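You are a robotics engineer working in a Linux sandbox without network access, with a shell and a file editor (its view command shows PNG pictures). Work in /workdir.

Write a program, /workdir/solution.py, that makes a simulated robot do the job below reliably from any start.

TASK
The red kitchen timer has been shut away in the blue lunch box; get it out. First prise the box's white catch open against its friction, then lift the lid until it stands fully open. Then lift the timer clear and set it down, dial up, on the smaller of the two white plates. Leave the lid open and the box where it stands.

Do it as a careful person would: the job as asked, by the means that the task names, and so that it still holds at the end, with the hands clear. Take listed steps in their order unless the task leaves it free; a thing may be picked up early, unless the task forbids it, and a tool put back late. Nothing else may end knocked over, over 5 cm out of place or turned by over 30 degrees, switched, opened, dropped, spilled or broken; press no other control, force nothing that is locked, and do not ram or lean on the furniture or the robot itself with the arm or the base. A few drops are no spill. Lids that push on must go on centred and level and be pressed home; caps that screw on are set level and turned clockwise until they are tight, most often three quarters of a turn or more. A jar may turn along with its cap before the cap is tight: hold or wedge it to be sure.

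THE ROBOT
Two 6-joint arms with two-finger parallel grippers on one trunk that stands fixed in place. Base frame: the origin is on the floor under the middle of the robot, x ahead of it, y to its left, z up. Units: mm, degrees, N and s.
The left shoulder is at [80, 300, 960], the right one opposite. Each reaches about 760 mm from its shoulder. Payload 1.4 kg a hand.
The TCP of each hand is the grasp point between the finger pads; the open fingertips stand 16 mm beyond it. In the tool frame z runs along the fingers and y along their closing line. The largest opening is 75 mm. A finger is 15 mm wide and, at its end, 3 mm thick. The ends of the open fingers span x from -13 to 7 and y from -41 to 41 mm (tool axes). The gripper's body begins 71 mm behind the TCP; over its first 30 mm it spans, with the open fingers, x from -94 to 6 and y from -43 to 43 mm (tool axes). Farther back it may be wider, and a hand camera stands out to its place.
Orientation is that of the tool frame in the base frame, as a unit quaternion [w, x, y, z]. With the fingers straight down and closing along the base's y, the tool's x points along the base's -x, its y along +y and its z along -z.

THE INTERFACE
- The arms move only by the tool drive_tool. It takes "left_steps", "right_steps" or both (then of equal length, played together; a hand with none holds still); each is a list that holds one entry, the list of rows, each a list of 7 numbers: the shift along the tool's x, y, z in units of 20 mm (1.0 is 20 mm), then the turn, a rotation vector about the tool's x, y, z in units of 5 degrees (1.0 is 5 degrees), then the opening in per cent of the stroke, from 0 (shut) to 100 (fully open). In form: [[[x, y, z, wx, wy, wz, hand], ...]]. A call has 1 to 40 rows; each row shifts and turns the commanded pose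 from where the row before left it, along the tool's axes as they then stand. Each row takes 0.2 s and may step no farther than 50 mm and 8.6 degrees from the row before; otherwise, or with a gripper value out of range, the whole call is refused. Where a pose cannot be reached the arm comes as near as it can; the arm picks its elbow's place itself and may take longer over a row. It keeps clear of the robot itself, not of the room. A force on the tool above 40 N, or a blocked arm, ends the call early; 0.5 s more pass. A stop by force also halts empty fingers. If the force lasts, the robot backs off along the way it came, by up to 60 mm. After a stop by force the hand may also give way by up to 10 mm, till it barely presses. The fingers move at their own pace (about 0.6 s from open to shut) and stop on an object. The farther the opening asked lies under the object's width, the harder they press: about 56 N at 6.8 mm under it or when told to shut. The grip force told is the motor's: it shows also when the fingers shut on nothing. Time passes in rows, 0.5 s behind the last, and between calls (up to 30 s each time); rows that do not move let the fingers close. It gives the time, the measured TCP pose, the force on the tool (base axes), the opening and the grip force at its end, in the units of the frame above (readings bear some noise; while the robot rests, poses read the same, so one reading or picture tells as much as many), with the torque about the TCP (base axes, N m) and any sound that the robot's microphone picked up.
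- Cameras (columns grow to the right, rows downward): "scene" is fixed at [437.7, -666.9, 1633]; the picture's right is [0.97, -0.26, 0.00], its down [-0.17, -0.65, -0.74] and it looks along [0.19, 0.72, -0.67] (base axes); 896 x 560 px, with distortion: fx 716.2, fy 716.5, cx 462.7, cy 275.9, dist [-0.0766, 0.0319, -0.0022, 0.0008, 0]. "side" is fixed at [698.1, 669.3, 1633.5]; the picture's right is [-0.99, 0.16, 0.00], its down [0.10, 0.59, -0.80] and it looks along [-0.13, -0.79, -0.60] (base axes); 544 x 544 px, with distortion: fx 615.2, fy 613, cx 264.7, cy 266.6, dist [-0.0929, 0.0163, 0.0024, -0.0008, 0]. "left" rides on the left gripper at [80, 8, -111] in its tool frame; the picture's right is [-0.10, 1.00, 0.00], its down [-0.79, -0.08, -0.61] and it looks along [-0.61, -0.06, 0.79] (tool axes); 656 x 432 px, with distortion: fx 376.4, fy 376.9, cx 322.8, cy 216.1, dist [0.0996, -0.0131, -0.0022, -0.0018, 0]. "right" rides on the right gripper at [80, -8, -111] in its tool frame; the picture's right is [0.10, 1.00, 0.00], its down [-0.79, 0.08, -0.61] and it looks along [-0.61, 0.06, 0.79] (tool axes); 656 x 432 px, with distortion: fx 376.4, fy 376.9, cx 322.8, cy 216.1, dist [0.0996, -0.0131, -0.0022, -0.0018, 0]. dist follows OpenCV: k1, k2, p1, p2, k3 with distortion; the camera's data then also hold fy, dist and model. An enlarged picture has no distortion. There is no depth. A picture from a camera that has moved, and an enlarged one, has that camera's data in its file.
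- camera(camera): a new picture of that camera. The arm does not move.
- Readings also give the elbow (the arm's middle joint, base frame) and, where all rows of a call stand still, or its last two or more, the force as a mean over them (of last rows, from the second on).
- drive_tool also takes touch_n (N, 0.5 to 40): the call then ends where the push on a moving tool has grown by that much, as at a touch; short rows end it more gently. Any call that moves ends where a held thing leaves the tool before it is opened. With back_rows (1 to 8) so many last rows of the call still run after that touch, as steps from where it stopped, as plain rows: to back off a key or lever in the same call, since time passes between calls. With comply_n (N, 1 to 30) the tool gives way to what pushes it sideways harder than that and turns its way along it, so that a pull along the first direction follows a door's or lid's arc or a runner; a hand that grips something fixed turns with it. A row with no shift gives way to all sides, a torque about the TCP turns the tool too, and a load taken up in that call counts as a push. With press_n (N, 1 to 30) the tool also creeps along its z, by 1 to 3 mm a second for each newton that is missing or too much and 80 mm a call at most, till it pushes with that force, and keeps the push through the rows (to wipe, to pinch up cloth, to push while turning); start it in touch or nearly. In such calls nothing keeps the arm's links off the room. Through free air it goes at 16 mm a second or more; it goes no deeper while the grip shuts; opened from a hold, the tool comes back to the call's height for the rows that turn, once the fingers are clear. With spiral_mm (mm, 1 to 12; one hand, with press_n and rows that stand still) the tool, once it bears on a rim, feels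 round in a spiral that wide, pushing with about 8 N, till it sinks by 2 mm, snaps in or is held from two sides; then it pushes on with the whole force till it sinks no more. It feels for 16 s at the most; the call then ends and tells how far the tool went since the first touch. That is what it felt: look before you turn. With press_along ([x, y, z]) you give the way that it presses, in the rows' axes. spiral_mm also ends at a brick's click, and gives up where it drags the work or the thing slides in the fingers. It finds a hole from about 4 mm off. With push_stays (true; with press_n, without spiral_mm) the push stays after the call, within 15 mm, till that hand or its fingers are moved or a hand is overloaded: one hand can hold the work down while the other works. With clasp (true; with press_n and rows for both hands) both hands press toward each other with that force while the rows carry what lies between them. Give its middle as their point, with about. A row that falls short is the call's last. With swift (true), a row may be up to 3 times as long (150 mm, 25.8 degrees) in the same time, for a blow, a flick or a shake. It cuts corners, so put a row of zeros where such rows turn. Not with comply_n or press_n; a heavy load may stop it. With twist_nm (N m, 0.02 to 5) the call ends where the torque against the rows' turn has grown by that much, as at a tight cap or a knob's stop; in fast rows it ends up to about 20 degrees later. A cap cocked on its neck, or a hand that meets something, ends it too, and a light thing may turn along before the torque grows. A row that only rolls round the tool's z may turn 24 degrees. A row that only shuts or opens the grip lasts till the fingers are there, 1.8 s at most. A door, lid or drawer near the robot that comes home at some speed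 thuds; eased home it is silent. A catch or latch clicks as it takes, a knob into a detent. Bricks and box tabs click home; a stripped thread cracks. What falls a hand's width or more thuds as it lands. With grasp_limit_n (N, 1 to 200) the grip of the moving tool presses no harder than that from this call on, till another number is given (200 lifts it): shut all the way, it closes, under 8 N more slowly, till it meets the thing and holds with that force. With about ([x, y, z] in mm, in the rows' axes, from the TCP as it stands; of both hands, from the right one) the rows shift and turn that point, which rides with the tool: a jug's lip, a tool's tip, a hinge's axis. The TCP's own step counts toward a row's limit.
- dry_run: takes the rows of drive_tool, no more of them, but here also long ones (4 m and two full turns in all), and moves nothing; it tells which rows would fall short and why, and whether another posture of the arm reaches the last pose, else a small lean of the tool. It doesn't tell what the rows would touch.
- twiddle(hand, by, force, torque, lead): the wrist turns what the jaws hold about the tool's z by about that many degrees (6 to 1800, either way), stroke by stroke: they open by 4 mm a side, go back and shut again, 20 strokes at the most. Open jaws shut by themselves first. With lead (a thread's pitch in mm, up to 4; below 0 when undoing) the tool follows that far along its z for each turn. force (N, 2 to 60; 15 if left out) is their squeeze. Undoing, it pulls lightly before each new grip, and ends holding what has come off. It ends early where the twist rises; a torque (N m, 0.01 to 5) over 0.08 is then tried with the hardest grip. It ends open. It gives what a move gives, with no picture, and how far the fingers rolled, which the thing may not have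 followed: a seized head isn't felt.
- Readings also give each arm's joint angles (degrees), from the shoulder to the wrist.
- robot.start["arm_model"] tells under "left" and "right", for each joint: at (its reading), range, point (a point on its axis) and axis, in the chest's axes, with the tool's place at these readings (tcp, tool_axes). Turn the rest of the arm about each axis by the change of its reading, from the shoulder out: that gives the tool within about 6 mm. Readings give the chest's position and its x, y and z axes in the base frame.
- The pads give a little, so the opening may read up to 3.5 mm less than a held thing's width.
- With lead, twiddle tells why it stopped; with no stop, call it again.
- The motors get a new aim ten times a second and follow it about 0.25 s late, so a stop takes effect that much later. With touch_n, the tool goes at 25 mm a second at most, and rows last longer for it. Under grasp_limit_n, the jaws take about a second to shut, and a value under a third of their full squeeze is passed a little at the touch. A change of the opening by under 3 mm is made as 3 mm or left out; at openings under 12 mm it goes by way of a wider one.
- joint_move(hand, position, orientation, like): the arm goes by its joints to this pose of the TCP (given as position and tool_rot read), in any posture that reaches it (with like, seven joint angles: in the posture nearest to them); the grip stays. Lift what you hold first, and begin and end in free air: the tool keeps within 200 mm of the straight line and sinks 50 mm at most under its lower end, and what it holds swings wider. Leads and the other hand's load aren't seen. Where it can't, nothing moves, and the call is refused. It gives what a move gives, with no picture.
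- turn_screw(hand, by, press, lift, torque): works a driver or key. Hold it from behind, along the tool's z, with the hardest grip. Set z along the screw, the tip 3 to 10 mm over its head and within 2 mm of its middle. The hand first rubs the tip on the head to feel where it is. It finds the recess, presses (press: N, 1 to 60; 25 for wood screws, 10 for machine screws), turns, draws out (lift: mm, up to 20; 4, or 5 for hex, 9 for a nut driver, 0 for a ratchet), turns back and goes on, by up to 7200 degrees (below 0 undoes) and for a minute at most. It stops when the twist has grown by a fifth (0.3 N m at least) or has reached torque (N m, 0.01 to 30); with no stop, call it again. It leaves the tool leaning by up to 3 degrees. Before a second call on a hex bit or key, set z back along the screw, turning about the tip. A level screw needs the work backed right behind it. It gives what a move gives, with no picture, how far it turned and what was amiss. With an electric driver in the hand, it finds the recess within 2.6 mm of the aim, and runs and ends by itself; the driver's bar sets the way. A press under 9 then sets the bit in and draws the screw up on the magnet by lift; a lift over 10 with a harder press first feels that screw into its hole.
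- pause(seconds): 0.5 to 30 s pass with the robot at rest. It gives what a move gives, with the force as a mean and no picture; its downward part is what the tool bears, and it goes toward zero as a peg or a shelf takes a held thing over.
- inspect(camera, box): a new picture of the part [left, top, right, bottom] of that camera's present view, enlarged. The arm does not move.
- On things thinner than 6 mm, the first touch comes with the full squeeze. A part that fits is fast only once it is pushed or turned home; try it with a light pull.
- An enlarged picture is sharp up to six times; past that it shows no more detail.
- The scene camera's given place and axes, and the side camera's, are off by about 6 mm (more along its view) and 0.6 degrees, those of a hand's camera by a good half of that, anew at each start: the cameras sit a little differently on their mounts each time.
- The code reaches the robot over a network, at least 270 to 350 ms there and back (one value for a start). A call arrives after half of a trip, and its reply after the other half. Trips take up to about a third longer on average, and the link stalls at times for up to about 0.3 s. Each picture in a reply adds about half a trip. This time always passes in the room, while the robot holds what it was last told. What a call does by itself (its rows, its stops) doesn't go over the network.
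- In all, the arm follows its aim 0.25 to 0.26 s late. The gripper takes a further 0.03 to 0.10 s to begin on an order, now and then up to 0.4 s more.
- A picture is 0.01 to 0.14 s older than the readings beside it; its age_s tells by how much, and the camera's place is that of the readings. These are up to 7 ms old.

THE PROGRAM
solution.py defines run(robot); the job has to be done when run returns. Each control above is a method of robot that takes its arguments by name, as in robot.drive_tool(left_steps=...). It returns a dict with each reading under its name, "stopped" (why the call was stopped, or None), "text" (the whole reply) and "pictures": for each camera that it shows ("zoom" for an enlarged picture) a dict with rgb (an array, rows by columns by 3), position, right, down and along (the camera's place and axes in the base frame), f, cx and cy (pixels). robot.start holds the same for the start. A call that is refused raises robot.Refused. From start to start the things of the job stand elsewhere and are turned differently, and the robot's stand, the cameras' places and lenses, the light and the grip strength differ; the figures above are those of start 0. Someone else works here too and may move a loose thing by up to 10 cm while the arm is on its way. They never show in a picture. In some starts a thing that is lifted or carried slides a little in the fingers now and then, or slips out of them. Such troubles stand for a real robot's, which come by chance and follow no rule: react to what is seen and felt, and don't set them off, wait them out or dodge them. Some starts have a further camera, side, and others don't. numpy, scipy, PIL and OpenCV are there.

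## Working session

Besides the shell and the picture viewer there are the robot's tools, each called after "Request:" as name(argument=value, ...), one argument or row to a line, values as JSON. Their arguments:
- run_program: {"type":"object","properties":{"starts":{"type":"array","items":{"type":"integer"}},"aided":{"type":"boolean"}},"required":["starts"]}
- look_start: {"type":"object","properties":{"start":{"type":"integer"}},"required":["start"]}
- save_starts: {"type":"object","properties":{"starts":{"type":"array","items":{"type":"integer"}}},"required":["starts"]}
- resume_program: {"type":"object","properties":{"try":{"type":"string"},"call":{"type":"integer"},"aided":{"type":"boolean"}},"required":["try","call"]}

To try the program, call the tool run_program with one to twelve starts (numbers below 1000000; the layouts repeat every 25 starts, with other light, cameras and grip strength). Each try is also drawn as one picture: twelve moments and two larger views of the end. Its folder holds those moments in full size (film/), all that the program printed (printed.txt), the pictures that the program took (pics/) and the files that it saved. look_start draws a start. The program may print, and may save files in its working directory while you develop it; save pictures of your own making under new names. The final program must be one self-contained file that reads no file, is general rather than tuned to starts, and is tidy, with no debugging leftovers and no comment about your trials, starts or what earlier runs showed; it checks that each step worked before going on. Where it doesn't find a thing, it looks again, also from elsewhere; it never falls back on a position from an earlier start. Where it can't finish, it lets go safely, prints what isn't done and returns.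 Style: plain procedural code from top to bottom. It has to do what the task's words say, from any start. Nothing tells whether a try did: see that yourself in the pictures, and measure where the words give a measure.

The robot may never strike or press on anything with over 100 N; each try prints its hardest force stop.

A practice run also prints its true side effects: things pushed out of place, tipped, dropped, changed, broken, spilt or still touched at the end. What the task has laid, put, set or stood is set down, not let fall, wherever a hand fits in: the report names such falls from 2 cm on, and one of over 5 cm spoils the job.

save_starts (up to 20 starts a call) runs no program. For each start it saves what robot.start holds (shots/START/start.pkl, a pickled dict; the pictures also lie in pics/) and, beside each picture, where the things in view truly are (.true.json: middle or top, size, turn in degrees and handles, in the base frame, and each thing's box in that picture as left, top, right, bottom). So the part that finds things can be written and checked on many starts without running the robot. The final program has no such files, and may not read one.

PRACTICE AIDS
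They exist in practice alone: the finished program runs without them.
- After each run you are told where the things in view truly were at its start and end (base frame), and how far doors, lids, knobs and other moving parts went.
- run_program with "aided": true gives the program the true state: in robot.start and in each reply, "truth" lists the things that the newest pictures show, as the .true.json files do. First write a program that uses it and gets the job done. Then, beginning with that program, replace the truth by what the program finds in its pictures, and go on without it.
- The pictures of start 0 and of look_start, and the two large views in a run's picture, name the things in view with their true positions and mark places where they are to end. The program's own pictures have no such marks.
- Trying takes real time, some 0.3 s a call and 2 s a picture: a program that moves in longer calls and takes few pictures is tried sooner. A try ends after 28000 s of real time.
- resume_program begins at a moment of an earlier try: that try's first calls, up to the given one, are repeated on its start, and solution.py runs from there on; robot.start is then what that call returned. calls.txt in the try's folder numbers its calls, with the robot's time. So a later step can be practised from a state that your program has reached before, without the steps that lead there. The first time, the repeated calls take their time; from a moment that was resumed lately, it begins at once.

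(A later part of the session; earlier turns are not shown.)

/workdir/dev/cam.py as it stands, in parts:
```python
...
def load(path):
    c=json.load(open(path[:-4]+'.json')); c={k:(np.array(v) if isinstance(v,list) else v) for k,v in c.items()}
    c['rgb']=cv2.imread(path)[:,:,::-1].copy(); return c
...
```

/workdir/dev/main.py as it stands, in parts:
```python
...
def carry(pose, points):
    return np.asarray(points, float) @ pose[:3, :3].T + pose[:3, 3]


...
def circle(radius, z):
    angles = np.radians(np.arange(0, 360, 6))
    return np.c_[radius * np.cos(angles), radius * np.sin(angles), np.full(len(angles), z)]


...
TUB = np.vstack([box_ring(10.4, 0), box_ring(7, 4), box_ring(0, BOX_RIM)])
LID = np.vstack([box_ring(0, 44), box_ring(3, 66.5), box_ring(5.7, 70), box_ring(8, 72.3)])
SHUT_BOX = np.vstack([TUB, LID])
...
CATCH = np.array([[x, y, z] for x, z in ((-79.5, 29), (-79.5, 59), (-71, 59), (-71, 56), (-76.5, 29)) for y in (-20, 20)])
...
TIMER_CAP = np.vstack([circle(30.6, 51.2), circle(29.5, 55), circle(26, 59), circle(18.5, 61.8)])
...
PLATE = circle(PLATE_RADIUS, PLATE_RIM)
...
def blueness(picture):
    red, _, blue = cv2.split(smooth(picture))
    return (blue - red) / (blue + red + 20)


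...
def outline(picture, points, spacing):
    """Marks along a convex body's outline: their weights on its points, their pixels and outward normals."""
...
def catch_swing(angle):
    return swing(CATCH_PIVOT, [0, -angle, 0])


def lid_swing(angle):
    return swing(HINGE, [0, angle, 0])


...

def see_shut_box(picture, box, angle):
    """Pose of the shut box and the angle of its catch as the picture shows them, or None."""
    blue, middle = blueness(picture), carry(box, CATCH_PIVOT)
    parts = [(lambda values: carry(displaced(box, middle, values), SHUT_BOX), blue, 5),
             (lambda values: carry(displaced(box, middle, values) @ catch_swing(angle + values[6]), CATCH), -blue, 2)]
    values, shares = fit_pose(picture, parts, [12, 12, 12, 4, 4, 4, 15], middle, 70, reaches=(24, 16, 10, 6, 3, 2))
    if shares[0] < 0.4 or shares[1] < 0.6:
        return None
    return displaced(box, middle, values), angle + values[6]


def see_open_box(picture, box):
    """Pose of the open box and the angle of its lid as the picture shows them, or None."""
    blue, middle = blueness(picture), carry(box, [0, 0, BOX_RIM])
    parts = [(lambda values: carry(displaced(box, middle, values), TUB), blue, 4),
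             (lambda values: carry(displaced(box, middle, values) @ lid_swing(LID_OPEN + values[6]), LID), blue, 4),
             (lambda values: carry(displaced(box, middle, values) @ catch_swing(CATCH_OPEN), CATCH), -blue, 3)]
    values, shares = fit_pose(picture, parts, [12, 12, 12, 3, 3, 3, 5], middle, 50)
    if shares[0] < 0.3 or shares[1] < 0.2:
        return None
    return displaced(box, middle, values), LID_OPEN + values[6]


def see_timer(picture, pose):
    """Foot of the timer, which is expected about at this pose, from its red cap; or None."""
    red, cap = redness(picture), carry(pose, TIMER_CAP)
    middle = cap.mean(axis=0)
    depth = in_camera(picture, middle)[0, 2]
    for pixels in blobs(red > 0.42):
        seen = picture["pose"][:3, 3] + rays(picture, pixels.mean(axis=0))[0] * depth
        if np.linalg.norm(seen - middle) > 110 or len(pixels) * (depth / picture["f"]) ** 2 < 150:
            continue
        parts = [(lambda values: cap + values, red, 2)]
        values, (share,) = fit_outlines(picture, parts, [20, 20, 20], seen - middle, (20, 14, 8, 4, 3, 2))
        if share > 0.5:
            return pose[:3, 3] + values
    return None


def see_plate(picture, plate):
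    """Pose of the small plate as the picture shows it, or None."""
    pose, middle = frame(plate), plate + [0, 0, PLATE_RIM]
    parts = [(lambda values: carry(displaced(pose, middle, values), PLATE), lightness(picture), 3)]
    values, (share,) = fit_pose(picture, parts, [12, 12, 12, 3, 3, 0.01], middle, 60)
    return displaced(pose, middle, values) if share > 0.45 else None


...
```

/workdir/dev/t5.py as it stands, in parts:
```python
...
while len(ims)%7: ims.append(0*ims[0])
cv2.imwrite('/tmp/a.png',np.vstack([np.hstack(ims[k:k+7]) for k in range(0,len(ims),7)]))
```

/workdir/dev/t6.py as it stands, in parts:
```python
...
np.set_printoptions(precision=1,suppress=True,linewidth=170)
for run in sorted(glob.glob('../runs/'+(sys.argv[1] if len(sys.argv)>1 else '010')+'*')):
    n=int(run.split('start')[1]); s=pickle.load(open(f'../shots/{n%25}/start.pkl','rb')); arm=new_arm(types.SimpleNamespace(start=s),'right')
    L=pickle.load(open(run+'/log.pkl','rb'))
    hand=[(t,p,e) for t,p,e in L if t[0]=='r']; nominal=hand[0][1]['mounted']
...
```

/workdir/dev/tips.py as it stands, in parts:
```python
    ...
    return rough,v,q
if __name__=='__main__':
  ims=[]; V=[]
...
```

```bash
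cd /workdir; for s in 3 6 8 7; do echo == $s; grep -E "see_shut" runs/014_start$s/dbg.txt | sed -E 's/.*\] \[([ 0-9]+)\] (-?[0-9]+) (c=[-0-9]+).*box=(\[[^]]*\]).*/[\1] \2 \3 \4/' | tr '\n' ' '; echo; grep -E "shift" runs/014_start$s/dbg.txt | sed -n 2p;  grep -E "^    (pre|under|\[)" runs/014_start$s/dbg.txt | tr -s ' ' | sed -E 's/ y-?[0-9]+ c=70//; s/, 921.*//'; done
```

```text
== 3
[74 69] 1 c=0 [670, -170, 921, -90] [74 71] 3 c=0 [670, -170, 921, -90] [74 99] 36 c=39 [669, -169, 921, -90] [72 98] 67 c=70 [666, -170, 921, -90] 
    shift [14.2  0.9 -4.1] skew [1.3 4.6 0.8]
 pre [-95.3 1. 32.3] p55 l=-0 box=[666, -170
 under [-84.4 -1.2 36.7] p56 l=-0 box=[666, -170
 [-83.8 0. 46.4] [-84.9 -1.6 41.4] p55 l=0 box=[666, -170
 [-81.5 0. 58.9] [-85.5 -1.6 50.4] p54 l=2 box=[666, -170
 [-71.7 0. 76.7] [-74.4 -2.5 71.7] p71 l=12 box=[674, -170
 [-63.7 0. 91.5] [-64.1 -2.3 92.8] p80 l=22 box=[675, -170
 [-57.4 0. 101.7] [-58.5 -2.4 102.2] p80 l=26 box=[676, -169
 [-42.1 0. 120.5] [-42.8 -1.6 126.6] p81 l=37 box=[676, -169
 [-23.1 0. 136.1] [-22.3 -1.1 147.3] p82 l=50 box=[676, -169
 [ -0.9 0. 148. ] [ -1.7 -1.1 151.8] p80 l=57 box=[676, -169
 [ 22.3 0. 157.3] [ 21.3 -2.2 161.2] p81 l=67 box=[676, -169
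 [ 45.9 0. 163.6] [ 45.6 -1.6 168. ] p81 l=105 box=[676, -169
== 6
[80 71] -1 c=0 [670, -170, 921, -90] [73 72] 4 c=0 [670, -170, 921, -90] [72 99] 36 c=38 [671, -169, 921, -90] [68 99] 68 c=70 [666, -169, 921, -90] 
    shift [ 16.6 -13.1  -1.2] skew [-0.7  2.2 -1.6]
 pre [-94.2 -0.1 32.4] p55 l=-0 box=[666, -169
 under [-86. 0. 34.1] p55 l=-0 box=[666, -169
 [-83.8 0. 46.4] [-85.6 -0.1 42. ] p54 l=0 box=[666, -169
 [-81.5 0. 58.9] [-85.8 -0.6 49.8] p54 l=2 box=[666, -169
 [-71.7 0. 76.7] [-75. -0.2 69. ] p70 l=10 box=[674, -169
 [-63.7 0. 91.5] [-65.3 0.4 91. ] p80 l=21 box=[676, -169
 [-57.4 0. 101.7] [-60.7 -0.8 97.5] p79 l=24 box=[676, -169
 [-42.1 0. 120.5] [-41.8 0.4 126.3] p81 l=37 box=[678, -169
 [-23.1 0. 136.1] [-23.6 0.5 144.8] p81 l=48 box=[678, -169
 [ -0.9 0. 148. ] [ -1.8 1.6 148.5] p80 l=56 box=[678, -169
 [ 22.3 0. 157.3] [ 22.3 0.7 160.1] p80 l=67 box=[678, -169
 [ 45.9 0. 163.6] [ 45.9 0.1 167.2] p80 l=105 box=[678, -169
== 8
[81 66] -2 c=0 [670, -170, 921, -90] [67 72] 8 c=0 [670, -170, 921, -90] [69 97] 36 c=39 [674, -170, 921, -90] [ 68 100] 69 c=70 [669, -171, 921, -90] 
    shift [14.4  1.  -5. ] skew [ 2. -0.  1.]
 pre [-94.8 -0. 33.5] p55 l=-0 box=[669, -171
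 under [-85.1 -0.1 34. ] p55 l=-0 box=[669, -171
 [-83.8 0. 46.4] [-85.9 -0.4 38.6] p54 l=0 box=[669, -171
 [-81.5 0. 58.9] [-85.7 -0.7 46.6] p54 l=3 box=[669, -171
 [-71.7 0. 76.7] [-73.5 -0.3 69.3] p70 l=12 box=[677, -170
 [-63.7 0. 91.5] [-65.1 -0.5 88.7] p79 l=21 box=[678, -170
 [-57.4 0. 101.7] [-59. -0.3 99.2] p79 l=25 box=[678, -170
 [-42.1 0. 120.5] [-42.9 0.3 120.3] p80 l=36 box=[679, -170
 [-23.1 0. 136.1] [-24.2 0.2 136. ] p80 l=46 box=[679, -170
 [ -0.9 0. 148. ] [ -2.3 0.4 147.9] p80 l=56 box=[679, -170
 [ 22.3 0. 157.3] [ 21.7 0.7 158. ] p80 l=67 box=[679, -170
 [ 45.9 0. 163.6] [ 45.4 -0. 164.7] p80 l=105 box=[679, -170
== 7
[75 75] -3 c=0 [670, -120, 921, -90] [59 69] 8 c=0 [670, -120, 921, -90] [59 71] 43 c=39 [673, -119, 921, -90] [ 46 100] 70 c=69 [680, -119, 921, -90] 
    shift [ 4.6 -9.2 -1.8] skew [-1.3 -1.7  1.4]
 pre [-94. -0.8 33.8] p55 y-0 c=69 l=-0 box=[680, -119
 under [-88. 0.2 37.3] p55 y-0 c=69 l=-0 box=[682, -119
 [-83.8 0. 46.4] [-88.4 -0.1 42.1] p54 y-0 c=69 l=1 box=[682, -119
 [-81.5 0. 58.9] [-88.4 -0.3 51.1] p54 y-0 c=69 l=3 box=[682, -119
 [-71.7 0. 76.7] [-75.3 1.1 71. ] p71 y0 c=69 l=12 box=[695, -119
 [-63.7 0. 91.5] [-64.9 1.4 92.9] p80 y0 c=69 l=21 box=[699, -118
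 [-57.4 0. 101.7] [-59.7 -0. 103.6] p80 y-0 c=69 l=26 box=[699, -118
 [-42.1 0. 120.5] [-42.8 1.9 124.9] p80 y0 c=69 l=37 box=[699, -118
 [-23.1 0. 136.1] [-24.1 1.2 140.8] p80 y0 c=69 l=47 box=[699, -118
 [ -0.9 0. 148. ] [ -2.6 1.4 153.3] p80 y-0 c=69 l=57 box=[699, -118
 [ 22.3 0. 157.3] [ 20.6 0.6 162.2] p81 y0 c=69 l=67 box=[699, -118
 [ 45.9 0. 163.6] [ 44.1 0. 169.4] p80 y0 c=69 l=105 box=[699, -118
```

```bash
cd /workdir; tail -12 runs/014_start3/dbg.txt | tr -s ' ' | cut -c1-330; tail -12 runs/014_start3/moves.txt | tr -s ' '; cd dev; cat > ov.py <<'E'
from main import *
import pickle,sys,glob
def overlay(p,name,a,r,score=False):
    im=(255*(p['rgb'][:,:,::-1]/255.)**0.7).astype(np.uint8).copy(); P=[]
    if score: im=cv2.applyColorMap(np.clip((blueness(p)+0.2)*255/0.8,0,255).astype(np.uint8),cv2.COLORMAP_JET)
    if r is not None:
        if name=='see_shut_box': P=[carry(r[0],SHUT_BOX),carry(r[0]@catch_swing(r[1]),CATCH)]
        if name=='see_open_box': P=[carry(r[0],TUB),carry(r[0]@lid_swing(r[1]),LID)]
        if name=='see_timer': P=[TIMER_CAP+r]
        if name=='see_plate': P=[carry(r,PLATE)]
    for Q in P:
        for u,v in outline(p,Q,5)[1]: cv2.circle(im,(int(round(u)),int(round(v))),1,(0,0,0) if score else (0,255,0),-1)
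    return im[::-1,::-1].copy()
if __name__=='__main__':
    ims=[]
    for spec in sys.argv[1:]:
        run,tags=spec.split(':'); L=pickle.load(open(glob.glob('../runs/'+run)[0]+'/log.pkl','rb'))
        for tag,p,e in L:
            for t in tags.split(','):
                if tag==t.rstrip('s'):
                    im=overlay(p,*(e.get('fits') or [(None,None,None)])[-1],score=t.endswith('s')); cv2.putText(im,run+' '+tag,(4,420),0,.6,(0,255,255),2); ims.append(im[60:])
    k=2 if len(ims)<5 else 3
    while len(ims)%k: ims.append(0*ims[0])
    cv2.imwrite('/tmp/a.png',np.vstack([np.hstack(ims[i:i+k]) for i in range(0,len(ims),k)]))
E
grep see_shut ../runs/014_start7/dbg.txt | cut -c1-100; python3 -c "
import pickle;print([t for t,p,e in pickle.load(open('../runs/014_start7/log.pkl','rb'))][:8])"
```

```text
 [-23.1 0. 136.1] [-22.3 -1.1 147.3] p82 y-1 c=70 l=50 box=[676, -169, 921, -89] tim=[677
 [ -0.9 0. 148. ] [ -1.7 -1.1 151.8] p80 y-0 c=70 l=57 box=[676, -169, 921, -89] tim=[677
 [ 22.3 0. 157.3] [ 21.3 -2.2 161.2] p81 y-0 c=70 l=67 box=[676, -169, 921, -89] tim=[677
 [ 45.9 0. 163.6] [ 45.6 -1.6 168. ] p81 y-1 c=70 l=105 box=[676, -169, 921, -89] tim=[67
 59 see_open_box ok [12.3 4.4 -2.5 -0.6 -0.6 0.6 3.4] [55 56 1] 108 c=70 l=105 box=[676, -169, 921, -89] tim=[677, -169, 921, -89] pl=[665, 80, 910, -90]
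 62 see_timer ok [ -0.6 -12.1 1.3] [82] [ 672.6 -180.8 905.3] 
 63 survey small plate [659.3 78.5 900. ]
plan right 58 [656.7 76.9 906. ] off 3
 66 see_timer ok [-5.7 -0.1 -2. ] [65] [ 666.9 -180.9 903.3] 
 68 grip 0 -> 61.2 [ 666.4 -181.7 941.6] p58 y11 F [-1.4, 0.1, -0.2]
 !! call 77 stopped in row 14 (right hand): the force on the tool passed its limit at 40 N (the readings are from after the stop); the commanded pose is now the measured one time: 117.9 | left_position: [397.8, 297.3, 886.5] | left_tool_rot: [0.002, 0.005, 1.0, -0.003] | left_contact_force: [-0.5, -0.7, -0.6] | left_moment: [-0.
calls 79 time 125.8
 56 r goal [ 640.4 -172.4 1070. ] p70 y-1 miss [ 0.7 -3.8 -3.2 -0.4 0.4 -0.7] bias [-0.1 -0.4 0.2 -0.6 -0. -0.1] q [ 16.7 23.3 82. 1.3 106.3 4.2] F [1.1, 0.0, -1.4] w 56.3
 57 r goal [ 525.4 -170.6 1030. ] p34 y-1 miss [ 2. -0.3 4.3 0.1 -0.6 -0.1] bias [-0. -0.5 0.8 -0.8 -0.1 -0. ] q [ 18. 24.6 65.2 52.3 100.3 14.2] F [-8.3, -3.0, -5.1] w 74.5
 60 r goal [ 541.2 -197. 1029. ] p34 y12 miss [ 0.8 1.6 1.8 0.3 -0.7 -0.1] bias [-0.1 -0.2 0.5 -0.3 -0.1 -0.2] q [12.7 25.2 65.4 50. 88.8 -0.1] F [-4.3, 0.2, -2.5] w 74.5
 64 r goal [ 621. -190.9 975.1] p58 y11 miss [-1.4 -0.1 1.2 -0.3 0.1 0.1] bias [-0.2 -0.1 0.5 -0.5 -0.2 -0.1] q [11.4 24.6 92. 1. 89. -0.7] F [-0.2, 0.4, 1.9] w 74.5
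 67 r goal [ 666.9 -180.9 940.3] p58 y11 miss [-0.5 -1.5 0.9 -0.2 -0.3 0.1] bias [-0.1 0.2 0.1 -0.2 -0.2 0.1] q [11.3 36.8 81.6 -1.2 88.8 -0.7] F [-5.3, -1.0, -0.4] w 74.5
 69 r goal [ 666.9 -180.9 1000.3] p58 y11 miss [ -6.8 -0.6 -25.1 -0.6 3.7 0.1] bias [-0.2 -0.8 -1. -1.4 -0.1 0. ] q [11.5 36.4 71.6 13.1 88.7 -0.4] F [-1.1, -0.8, -4.9] w 61.2
 70 r goal [ 666.9 -180.9 1000.3] p58 y11 miss [ 1.7 0.7 -3.7 0. 0.8 -0. ] bias [-0.2 -1.8 0.2 -2.4 -0. -0.1] q [11.4 36.1 69.3 12.8 88.7 -0.3] F [1.3, 0.6, -3.2] w 61.2
 73 r goal [ 656.7 -21.1 1000.3] p58 y25 miss [ 0.1 -2.3 8.8 0.6 -0.5 -0.5] bias [-0. -1.2 0.3 -2.5 -0.1 -0.4] q [25.5 46.6 49.7 20.5 89.2 0.2] F [0.0, -1.3, -1.3] w 60.9
 76 r goal [656.7 76.9 977. ] p62 y32 miss [ 0.5 -1.9 -4.4 -0.6 0.4 -0.2] bias [ 0.1 -1.5 0.6 -2.9 -0.2 -0.3] q [33. 62.8 29.9 21.3 89.5 -0.4] F [-11.7, -9.0, -5.1] w 60.9
 77 r goal [656.7 76.9 940. ] p58 y32 miss [ 5.2 1. 3. 0.4 -1.5 0.1] bias [-0.1 0.2 0.1 -0.2 -0.2 0.1] q [32.9 68.7 23.7 23.6 89.3 -0.7] F [2.0, 1.8, -1.6] w 60.9
 78 r goal [ 399.8 -299.5 996.2] p15 y-0 miss [-2.2 0.4 -7.1 1.5 -0.4 -0.2] bias [ 0.5 1. -2.1 1.6 1.1 0.1] q [-0.6 6.6 94.1 59.4 87. -0.4] F [3.2, 0.9, -0.7] w 60.5
 79 l goal [397.9 297.4 996.4] p15 y-0 miss [-1. 0.5 -2.4 0.2 0.7 -0.1] bias [-0. -0.2 0. -0.2 -0.1 0.1] q [ 0.4 10.7 88.8 66.3 90.2 0.3] F [-1.1, 0.7, -2.1] w 74.9
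  7 see_shut_box ok [-14.3   0.5  -3.6  -1.5   1.6   0.5  -2.8] [75 75] -3 c=0 l=-0 box=[670, -120, 
 10 see_shut_box ok [-1.2  0.6  0.8 -0.3  0.1  0.2  7.7] [59 69] 8 c=0 l=-0 box=[670, -120, 921, -90
 21 see_shut_box ok [ 4.4 -1.9  0.  -0.2  1.  -0.2 -3.8] [59 71] 43 c=39 l=-0 box=[673, -119, 921, -
 32 see_shut_box ok [ 7.4 -0.2 -0.5  1.4  1.3  0.5  0.3] [ 46 100] 70 c=69 l=-0 box=[680, -119, 921,
['scene', 'r3', 'r7', 'r10', 'r21', 'r32', 'side', 'side']
```

```bash
cd /workdir/dev; wc -l main.py; cat main.py | sed -n 1,420p
```

```text
854 main.py
"""Open the lunch box (catch, then lid) and stand the kitchen timer on the small plate.

Poses are 4 x 4 matrices, lengths are in mm and angles in degrees. Things are found by fitting
their outlines to the pictures. The same fits tell how far a hand truly is from its reading.
"""
import cv2
import numpy as np
from scipy.ndimage import gaussian_filter1d, map_coordinates
from scipy.optimize import least_squares
from scipy.spatial.transform import Rotation


class Halt(Exception):
    """The job cannot go on; the text says why."""


# ---------------------------------------------------------------- geometry

def turn(vector):
    return Rotation.from_rotvec(vector, degrees=True).as_matrix()


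def turn_vector(axes):
    return Rotation.from_matrix(axes).as_rotvec(degrees=True)


def frame(position, axes=np.eye(3)):
    pose = np.eye(4)
    pose[:3, :3], pose[:3, 3] = axes, position
    return pose


def tool(position, pitch, yaw=0.0):
    """Tool pose with a level closing line; pitch 0 points down, 90 points ahead."""
    return frame(position, turn([0, 0, yaw]) @ turn([0, 180 - pitch, 0]))


def carry(pose, points):
    return np.asarray(points, float) @ pose[:3, :3].T + pose[:3, 3]


def nudge(pose, change):
    return frame(pose[:3, 3] + change[:3], turn(change[3:]) @ pose[:3, :3])


def gap(pose, goal):
    return np.r_[goal[:3, 3] - pose[:3, 3], turn_vector(goal[:3, :3] @ pose[:3, :3].T)]


def swing(pivot, vector):
    axes = turn(vector)
    return frame(pivot - axes @ pivot, axes)


def heading(pose):
    return np.degrees(np.arctan2(-pose[0, 1], pose[1, 1]))


def circle(radius, z):
    angles = np.radians(np.arange(0, 360, 6))
    return np.c_[radius * np.cos(angles), radius * np.sin(angles), np.full(len(angles), z)]


def box_ring(inset, z):
    angles = (np.repeat(np.arange(4), 8) + np.tile(np.linspace(0, 1, 8), 4)) * np.pi / 2
    corners = np.repeat([[1, 1], [-1, 1], [-1, -1], [1, -1]], 8, axis=0) * BOX_CORNER
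    return np.c_[corners + (BOX_ROUND - inset) * np.c_[np.cos(angles), np.sin(angles)], np.full(32, z)]


# ---------------------------------------------------------------- shapes

WORKTOP = 900.0

# Box frame: origin under its middle, x from the catch to the hinge, z up.
BOX_CORNER, BOX_ROUND = np.array([40.0, 76.0]), 29.0
BOX_FLOOR, BOX_RIM = 4.0, 43.0
TUB = np.vstack([box_ring(10.4, 0), box_ring(7, 4), box_ring(0, BOX_RIM)])
LID = np.vstack([box_ring(0, 44), box_ring(3, 66.5), box_ring(5.7, 70), box_ring(8, 72.3)])
SHUT_BOX = np.vstack([TUB, LID])
HINGE, LID_OPEN = np.array([71.0, 0, 44]), 105.0
LID_TAB, LID_RIM = np.array([-75.5, 0, 48]), np.array([-69.0, 0, 44])
CATCH = np.array([[x, y, z] for x, z in ((-79.5, 29), (-79.5, 59), (-71, 59), (-71, 56), (-76.5, 29)) for y in (-20, 20)])
CATCH_PIVOT, CATCH_OPEN, CATCH_WIDTH, CATCH_GAP = np.array([-72.0, 0, 30]), 70.0, 40.0, 57.0

# Timer and plate: origin under the middle.
TIMER_RADIUS, TIMER_GRIP = 31.0, 37.0
HOLD_PITCHES = (46, 49, 52, 55, 58)
TIMER_CAP = np.vstack([circle(30.6, 51.2), circle(29.5, 55), circle(26, 59), circle(18.5, 61.8)])
PLATE_RADIUS, PLATE_FLOOR, PLATE_RIM = 99.3, 6.0, 19.0
PLATE = circle(PLATE_RADIUS, PLATE_RIM)

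# Tool frame: outline of one open fingertip, and the finger's slanting edge.
FINGERTIP = np.array([[6, 44, 0], [6, 40.1, 16], [6, 37.5, 16], [-6, 37.5, 16], [-16, 37.5, 0]])
FINGER_CORNER, FINGER_SLANT = np.array([-6.0, 0, 16]), np.array([-0.55, 0, -0.835])


# ---------------------------------------------------------------- arms
# An arm is a dict. "shift" and "skew" lead from its reading to its true pose, "mount" is the
# error of its camera's place, and "bias" and "sense" tell how its joints trail their command.

JOINTS = [0, 1, 3, 4, 5, 6]
JOINT_PLAY = np.array([0.14, 0.5, 0.4, 0.4, 0.18, 0.18])
FULL_OPENING = 75.0


def read_pose(reply, hand):
    w, x, y, z = reply[hand + "_tool_rot"]
    return frame(reply[hand + "_position"], Rotation.from_quat([x, y, z, w]).as_matrix())


def note(arm, reply):
    hand = arm["hand"]
    arm["read"] = read_pose(reply, hand)
    arm["joints"] = np.array(reply[hand + "_joint angles"])[JOINTS]
    arm["width"], arm["squeeze"] = reply[hand + "_gripper_width"], reply[hand + "_gripper_force"]


def new_arm(robot, hand):
    start = robot.start
    model = start["arm_model"][hand]
    chest = frame(start["chest position"], np.array(start["chest axes"]).T)
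    axes = np.array(model["axis"])[JOINTS] @ chest[:3, :3].T
    arm = {"robot": robot, "hand": hand, "at": np.array(model["at"])[JOINTS], "range": np.array(model["range"])[JOINTS],
           "points": carry(chest, np.array(model["point"])[JOINTS]), "axes": axes / np.linalg.norm(axes, axis=1)[:, None],
           "home": chest @ frame(model["tcp"], Rotation.from_matrix(np.array(model["tool_axes"]).T).as_matrix()),
           "command": read_pose(start, hand), "opening": FULL_OPENING, "bias": np.zeros(6), "sense": np.zeros(6),
           "shift": np.zeros(3), "skew": np.eye(4), "mount": np.zeros(3)}
    note(arm, start)
    return arm


def true_pose(arm):
    return frame(arm["shift"]) @ arm["read"] @ arm["skew"]


def as_read(arm, pose):
    return frame(-arm["shift"]) @ pose @ np.linalg.inv(arm["skew"])


def correct(arm, seen, known):
    """A thing known to stand at one pose was seen at another: put that down to a skewed wrist and a shifted arm."""
    pose = known @ np.linalg.inv(seen) @ true_pose(arm)
    wrist = carry(np.linalg.inv(arm["home"]), arm["points"][3])
    arm["skew"] = swing(wrist, turn_vector(arm["read"][:3, :3].T @ pose[:3, :3]))
    arm["shift"] = (pose - arm["read"] @ arm["skew"])[:3, 3]


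def forward(arm, joints):
    """Tool pose and Jacobian at these joint angles."""
    link, points, axes = np.eye(4), [], []
    for point, axis, angle in zip(arm["points"], arm["axes"], joints - arm["at"]):
        points.append(carry(link, point))
        axes.append(link[:3, :3] @ axis)
        link = link @ swing(point, axis * angle)
    pose = link @ arm["home"]
    return pose, np.c_[np.radians(np.cross(axes, pose[:3, 3] - np.array(points))), axes].T


def inverse(arm, goal, joints, margin):
    """Joint angles and Jacobian for a pose, or None where it is out of reach."""
    weight = np.array([1, 1, 1, 4, 4, 4.0])
    for _ in range(25):
        pose, jacobian = forward(arm, joints)
        miss = gap(pose, goal) * weight
        if np.linalg.norm(miss) < 0.05:
            return joints, jacobian
        slope = jacobian * weight[:, None]
        change = np.linalg.solve(slope.T @ slope + 0.005 * np.eye(6), slope.T @ miss)
        change *= min(1, 20 / abs(change).max())
        joints = np.clip(joints + change, arm["range"][:, 0] + margin, arm["range"][:, 1] - margin)
    return None


def reaches(arm, pose, bend=14):
    """Whether the pose lies within reach with some room at every joint and this much bend left in the elbow."""
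    return inverse(arm, as_read(arm, pose), arm["at"], np.array([4, 4, bend, 4, 4, 4.0])) is not None


def bearing(arm, position):
    offset = position - arm["points"][0]
    return np.degrees(np.arctan2(offset[1], offset[0]))


def leaning(arm, position, pitch, yaw, bend=28):
    """Tool pose at a position, pitched up as much further as the arm needs to reach it."""
    for extra in range(0, 40, 2):
        if reaches(arm, tool(position, pitch + extra, yaw), bend):
            return tool(position, pitch + extra, yaw)
    raise Halt("the %s hand cannot reach %s" % (arm["hand"], np.round(position)))


def between(pose, goals, step):
    """Evenly spaced poses through the goals, slowing down at the end so that the hand does not swing on."""
    poses = [pose]
    for goal in goals:
        start, change = poses[-1], gap(poses[-1], goal)
        count = int(np.ceil(max(np.linalg.norm(change[:3]) / step, np.linalg.norm(change[3:]) / min(5.0, step / 1.5), 1e-6)))
        poses += [nudge(start, change * index / count) for index in range(1, count + 1)]
    shares = (0.6, 0.9, 1) if len(poses) > 3 else (1,)
    return poses[1:-1] + [nudge(poses[-2], gap(poses[-2], poses[-1]) * share) for share in shares]


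def send(arm, rows, **options):
    """Play rows. False where the arm was stopped or fell short."""
    for first in range(0, len(rows), 40):
        reply = arm["robot"].drive_tool(**{arm["hand"] + "_steps": [rows[first:first + 40]]}, **options)
        note(arm, reply)
        if reply["stopped"] or "out of reach" in reply["text"]:
            arm["command"], arm["sense"] = arm["read"], np.zeros(6)
            return False
    return True


def move(arm, goals, opening=None, step=25.0, free=True, bias=None):
    """Pass through true poses, leading each joint by its friction and by a bias that moves in free air learn.

    A bias that is given is faded in along the way.
    """
    arm["opening"] = arm["opening"] if opening is None else opening
    poses = between(arm["read"], [as_read(arm, goal) for goal in goals], step)
    biases = np.linspace(arm["bias"], arm["bias"] if bias is None else bias, len(poses) + 1)[1:]
    joints, command, sense, rows = arm["joints"], arm["command"], arm["sense"], []
    for pose, lead in zip(poses, biases):
        solved = inverse(arm, pose, joints, 0.0)
        if solved is None:
            raise Halt("the %s hand cannot reach %s" % (arm["hand"], np.round(pose[:3, 3])))
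        travel, (joints, jacobian) = solved[0] - joints, solved
        sense = np.where(abs(travel) > 0.08, np.sign(travel), sense)
        start, change = command, gap(command, nudge(pose, jacobian @ (lead + sense * JOINT_PLAY)))
        count = int(np.ceil(max(abs(travel).max() / 8, np.linalg.norm(change[:3]) / 45, np.linalg.norm(change[3:]) / 8, 1e-6)))
        for index in range(1, count + 1):
            following = nudge(start, change * index / count)
            local, command = np.linalg.inv(command) @ following, following
            rows.append(np.r_[local[:3, 3] / 20, turn_vector(local[:3, :3]) / 5, 100 * arm["opening"] / FULL_OPENING].tolist())
    arm["command"], arm["sense"], arm["bias"] = command, sense, biases[-1]
    done = send(arm, rows)
    if done and free:
        miss = np.linalg.solve(jacobian, gap(arm["read"], poses[-1]))
        size = abs(miss).max()
        arm["bias"] = np.clip(arm["bias"] + miss * np.interp(size, [0.5, 1.2], [0.55, 0.9]) / max(1, size / 2.5), -3.5, 3.5)
    return done


def settle(arm, goals, within=2.0, **options):
    """Move through free air and repeat the last pose until the hand rests on it."""
    done = move(arm, goals, **options)
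    for _ in range(5):
        miss = gap(true_pose(arm), goals[-1])
        if not done or max(np.linalg.norm(miss[:3]), np.linalg.norm(miss[3:])) < within:
            break
        done = move(arm, goals[-1:])
    return done


def grip(arm, opening, **options):
    arm["opening"] = opening
    send(arm, [[0, 0, 0, 0, 0, 0, 100 * opening / FULL_OPENING]] * 3, **options)


def rest_pose(arm):
    """Above worktop height and back from it, out of the way of the cameras and the other arm."""
    return tool(arm["home"][:3, 3] + [0, 0, 110], 15)


def withdraw(arm):
    """Rise clear of everything on the worktop and go to rest."""
    here, rest = true_pose(arm), rest_pose(arm)
    if np.linalg.norm(here[:3, 3] - rest[:3, 3]) < 130:
        move(arm, [rest])
        return
    back = here[:3, 3] - 40 * here[:3, 2]
    back[2] = max(back[2], WORKTOP + 125)
    pitch = np.degrees(np.arccos(-here[2, 2]))
    move(arm, [leaning(arm, back, pitch, heading(here)), leaning(arm, (back + rest[:3, 3]) / 2 + [0, 0, 15], 30, heading(here) / 2), rest])


# ---------------------------------------------------------------- pictures

def camera_pose(picture):
    axes = np.array([picture["right"], picture["down"], picture["along"]]).T
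    return frame(picture["position"], Rotation.from_matrix(axes).as_matrix())


def look(arm):
    """A picture of the hand's camera, once the hand has come to rest."""
    note(arm, arm["robot"].pause(seconds=0.6))
    picture = dict(arm["robot"].camera(camera=arm["hand"])["pictures"][arm["hand"]])
    picture["mounted"] = frame(arm["mount"]) @ np.linalg.inv(arm["read"]) @ camera_pose(picture)
    picture["pose"] = true_pose(arm) @ picture["mounted"]
    return picture


def room_pictures(robot):
    """New pictures of the fixed cameras, each taken only when it is asked for."""
    for name in ("scene", "side"):
        if name in robot.start["pictures"]:
            picture = dict(robot.camera(camera=name)["pictures"][name])
            picture["pose"] = camera_pose(picture)
            yield picture


def in_camera(picture, points):
    return (np.reshape(points, (-1, 3)) - picture["pose"][:3, 3]) @ picture["pose"][:3, :3]


def lens(picture):
    matrix = np.array([[picture["f"], 0, picture["cx"]], [0, picture.get("fy", picture["f"]), picture["cy"]], [0, 0, 1.0]])
    return matrix, np.array(picture.get("dist", np.zeros(5)), float)


def project(picture, points):
    seen = in_camera(picture, points)
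    x, y = np.clip(seen[:, :2] / np.maximum(seen[:, 2:], 10), -1.4, 1.4).T
    matrix, (k1, k2, p1, p2, k3) = lens(picture)
    r2 = x * x + y * y
    radial = 1 + r2 * (k1 + r2 * (k2 + r2 * k3))
    return np.c_[x * radial + 2 * p1 * x * y + p2 * (r2 + 2 * x * x),
                 y * radial + p1 * (r2 + 2 * y * y) + 2 * p2 * x * y, np.ones(len(x))] @ matrix[:2].T


def rays(picture, pixels):
    """Directions through pixels, scaled to a depth of one."""
    flat = cv2.undistortPoints(np.array(pixels, float).reshape(-1, 1, 2), *lens(picture)).reshape(-1, 2)
    return np.c_[flat, np.ones(len(flat))] @ picture["pose"][:3, :3].T


def at_height(picture, pixels, z):
    eye, directions = picture["pose"][:3, 3], rays(picture, pixels)
    return eye + directions * (z - eye[2]) / np.minimum(directions[:, 2:], -1e-6)


def sample(image, pixels):
    return map_coordinates(image, [pixels[..., 1], pixels[..., 0]], order=1, cval=np.nan)


def smooth(picture):
    return cv2.GaussianBlur(picture["rgb"].astype(np.float32), (0, 0), 0.7)


def blueness(picture):
    red, _, blue = cv2.split(smooth(picture))
    return (blue - red) / (blue + red + 20)


def redness(picture):
    red, green, _ = cv2.split(smooth(picture))
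    return np.maximum(0, (red - green) / (red + green + 20))


def lightness(picture):
    return np.log(smooth(picture).mean(axis=2) + 8)


def blobs(mask):
    """Pixel lists of a mask's patches, the largest first."""
    mask = cv2.morphologyEx(mask.astype(np.uint8), cv2.MORPH_OPEN, np.ones((3, 3), np.uint8))
    _, labels, stats, _ = cv2.connectedComponentsWithStats(mask)
    order = 1 + np.argsort(-stats[1:, cv2.CC_STAT_AREA])[:6]
    return [np.argwhere(labels == label)[:, ::-1].astype(float) for label in order]


# ---------------------------------------------------------------- outline fitting
# A part is (shape, score, spacing): shape(values) gives the corner points of a convex body, score is
# an image that is higher on the body than round it, and spacing is the step along its outline in pixels.

def outline(picture, points, spacing):
    """Marks along a convex body's outline: their weights on its points, their pixels and outward normals."""
    seen = in_camera(picture, points)
    flat = picture["f"] * np.clip(seen[:, :2] / np.maximum(seen[:, 2:], 10), -3, 3)
    first = cv2.convexHull(flat.astype(np.float32), returnPoints=False).ravel()
    second = np.roll(first, -1)
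    lengths = np.linalg.norm(flat[second] - flat[first], axis=1)
    ends = np.r_[0, np.cumsum(lengths)]
    marks = np.arange(spacing / 2, ends[-1], spacing)
    side = np.searchsorted(ends, marks) - 1
    share = (marks - ends[side]) / lengths[side]
    blend = np.zeros((len(marks), len(points)))
    blend[np.arange(len(marks)), first[side]] = 1 - share
    blend[np.arange(len(marks)), second[side]] = share
    pixels = project(picture, blend @ points)
    along = project(picture, blend @ points + 0.01 * (points[second[side]] - points[first[side]])) - pixels
    return blend, pixels, np.c_[along[:, 1], -along[:, 0]] / (np.linalg.norm(along, axis=1)[:, None] + 1e-12)


def find_edges(picture, points, score, spacing, reach):
    """The steepest fall of the score across each mark of an outline, and how many marks lie in the picture."""
    blend, pixels, normals = outline(picture, points, spacing)
    offsets = np.arange(-reach - 3, reach + 3.01, 0.5)
    values = sample(score, pixels[:, None] + normals[:, None] * offsets[:, None])
    fall = -6 * gaussian_filter1d(values, 2, axis=1, order=1)[:, 6:-6]
    inside = np.isfinite(fall).all(axis=1)
    fall = np.nan_to_num(fall)
    peak = fall[:, 1:-1].argmax(axis=1) + 1
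    before, top, after = (fall[np.arange(len(peak)), peak + k] for k in (-1, 0, 1))
    found = inside & (top > 0.06) & (top >= before) & (top >= after)
    offset = offsets[6:-6][peak] + 0.25 * (before - after) / np.minimum(before - 2 * top + after, -1e-9)
    return blend[found], (pixels + normals * offset[:, None])[found], normals[found], max(inside.sum(), len(inside) / 2, 1)


def fit_outlines(picture, parts, spread, start, reaches=(14, 9, 5, 3, 2)):
    """Values that lay the parts on their edges, and the share of each outline that matches."""
    spread, values = np.array(spread, float), np.array(start, float)

    def misses(trial):
        return [((project(picture, blend @ part[0](trial)) - pixels) * normals).sum(axis=1)
                for part, (blend, pixels, normals, _) in zip(parts, edges)]

    for reach in reaches:
        edges = [find_edges(picture, shape(values), score, spacing, reach) for shape, score, spacing in parts]
        values = values + least_squares(lambda step: np.concatenate(misses(values + step) + [(values + step - start) / spread]),
                                        0 * values, loss="cauchy", f_scale=reach / 3, x_scale=spread, max_nfev=15).x
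    return values, [(abs(miss) < 1.3).sum() / edge[3] for miss, edge in zip(misses(values), edges)]


def best_slide(picture, parts, values, radius, probe):
    """The slide across the picture, in pixels, that puts the parts' outlines on the most contrast."""
    stride = max(1, probe // 2)
    slides = np.mgrid[-radius:radius + 1:stride, -radius:radius + 1:stride].reshape(2, -1).T
    total = np.zeros(len(slides))
    for shape, score, spacing in parts:
```

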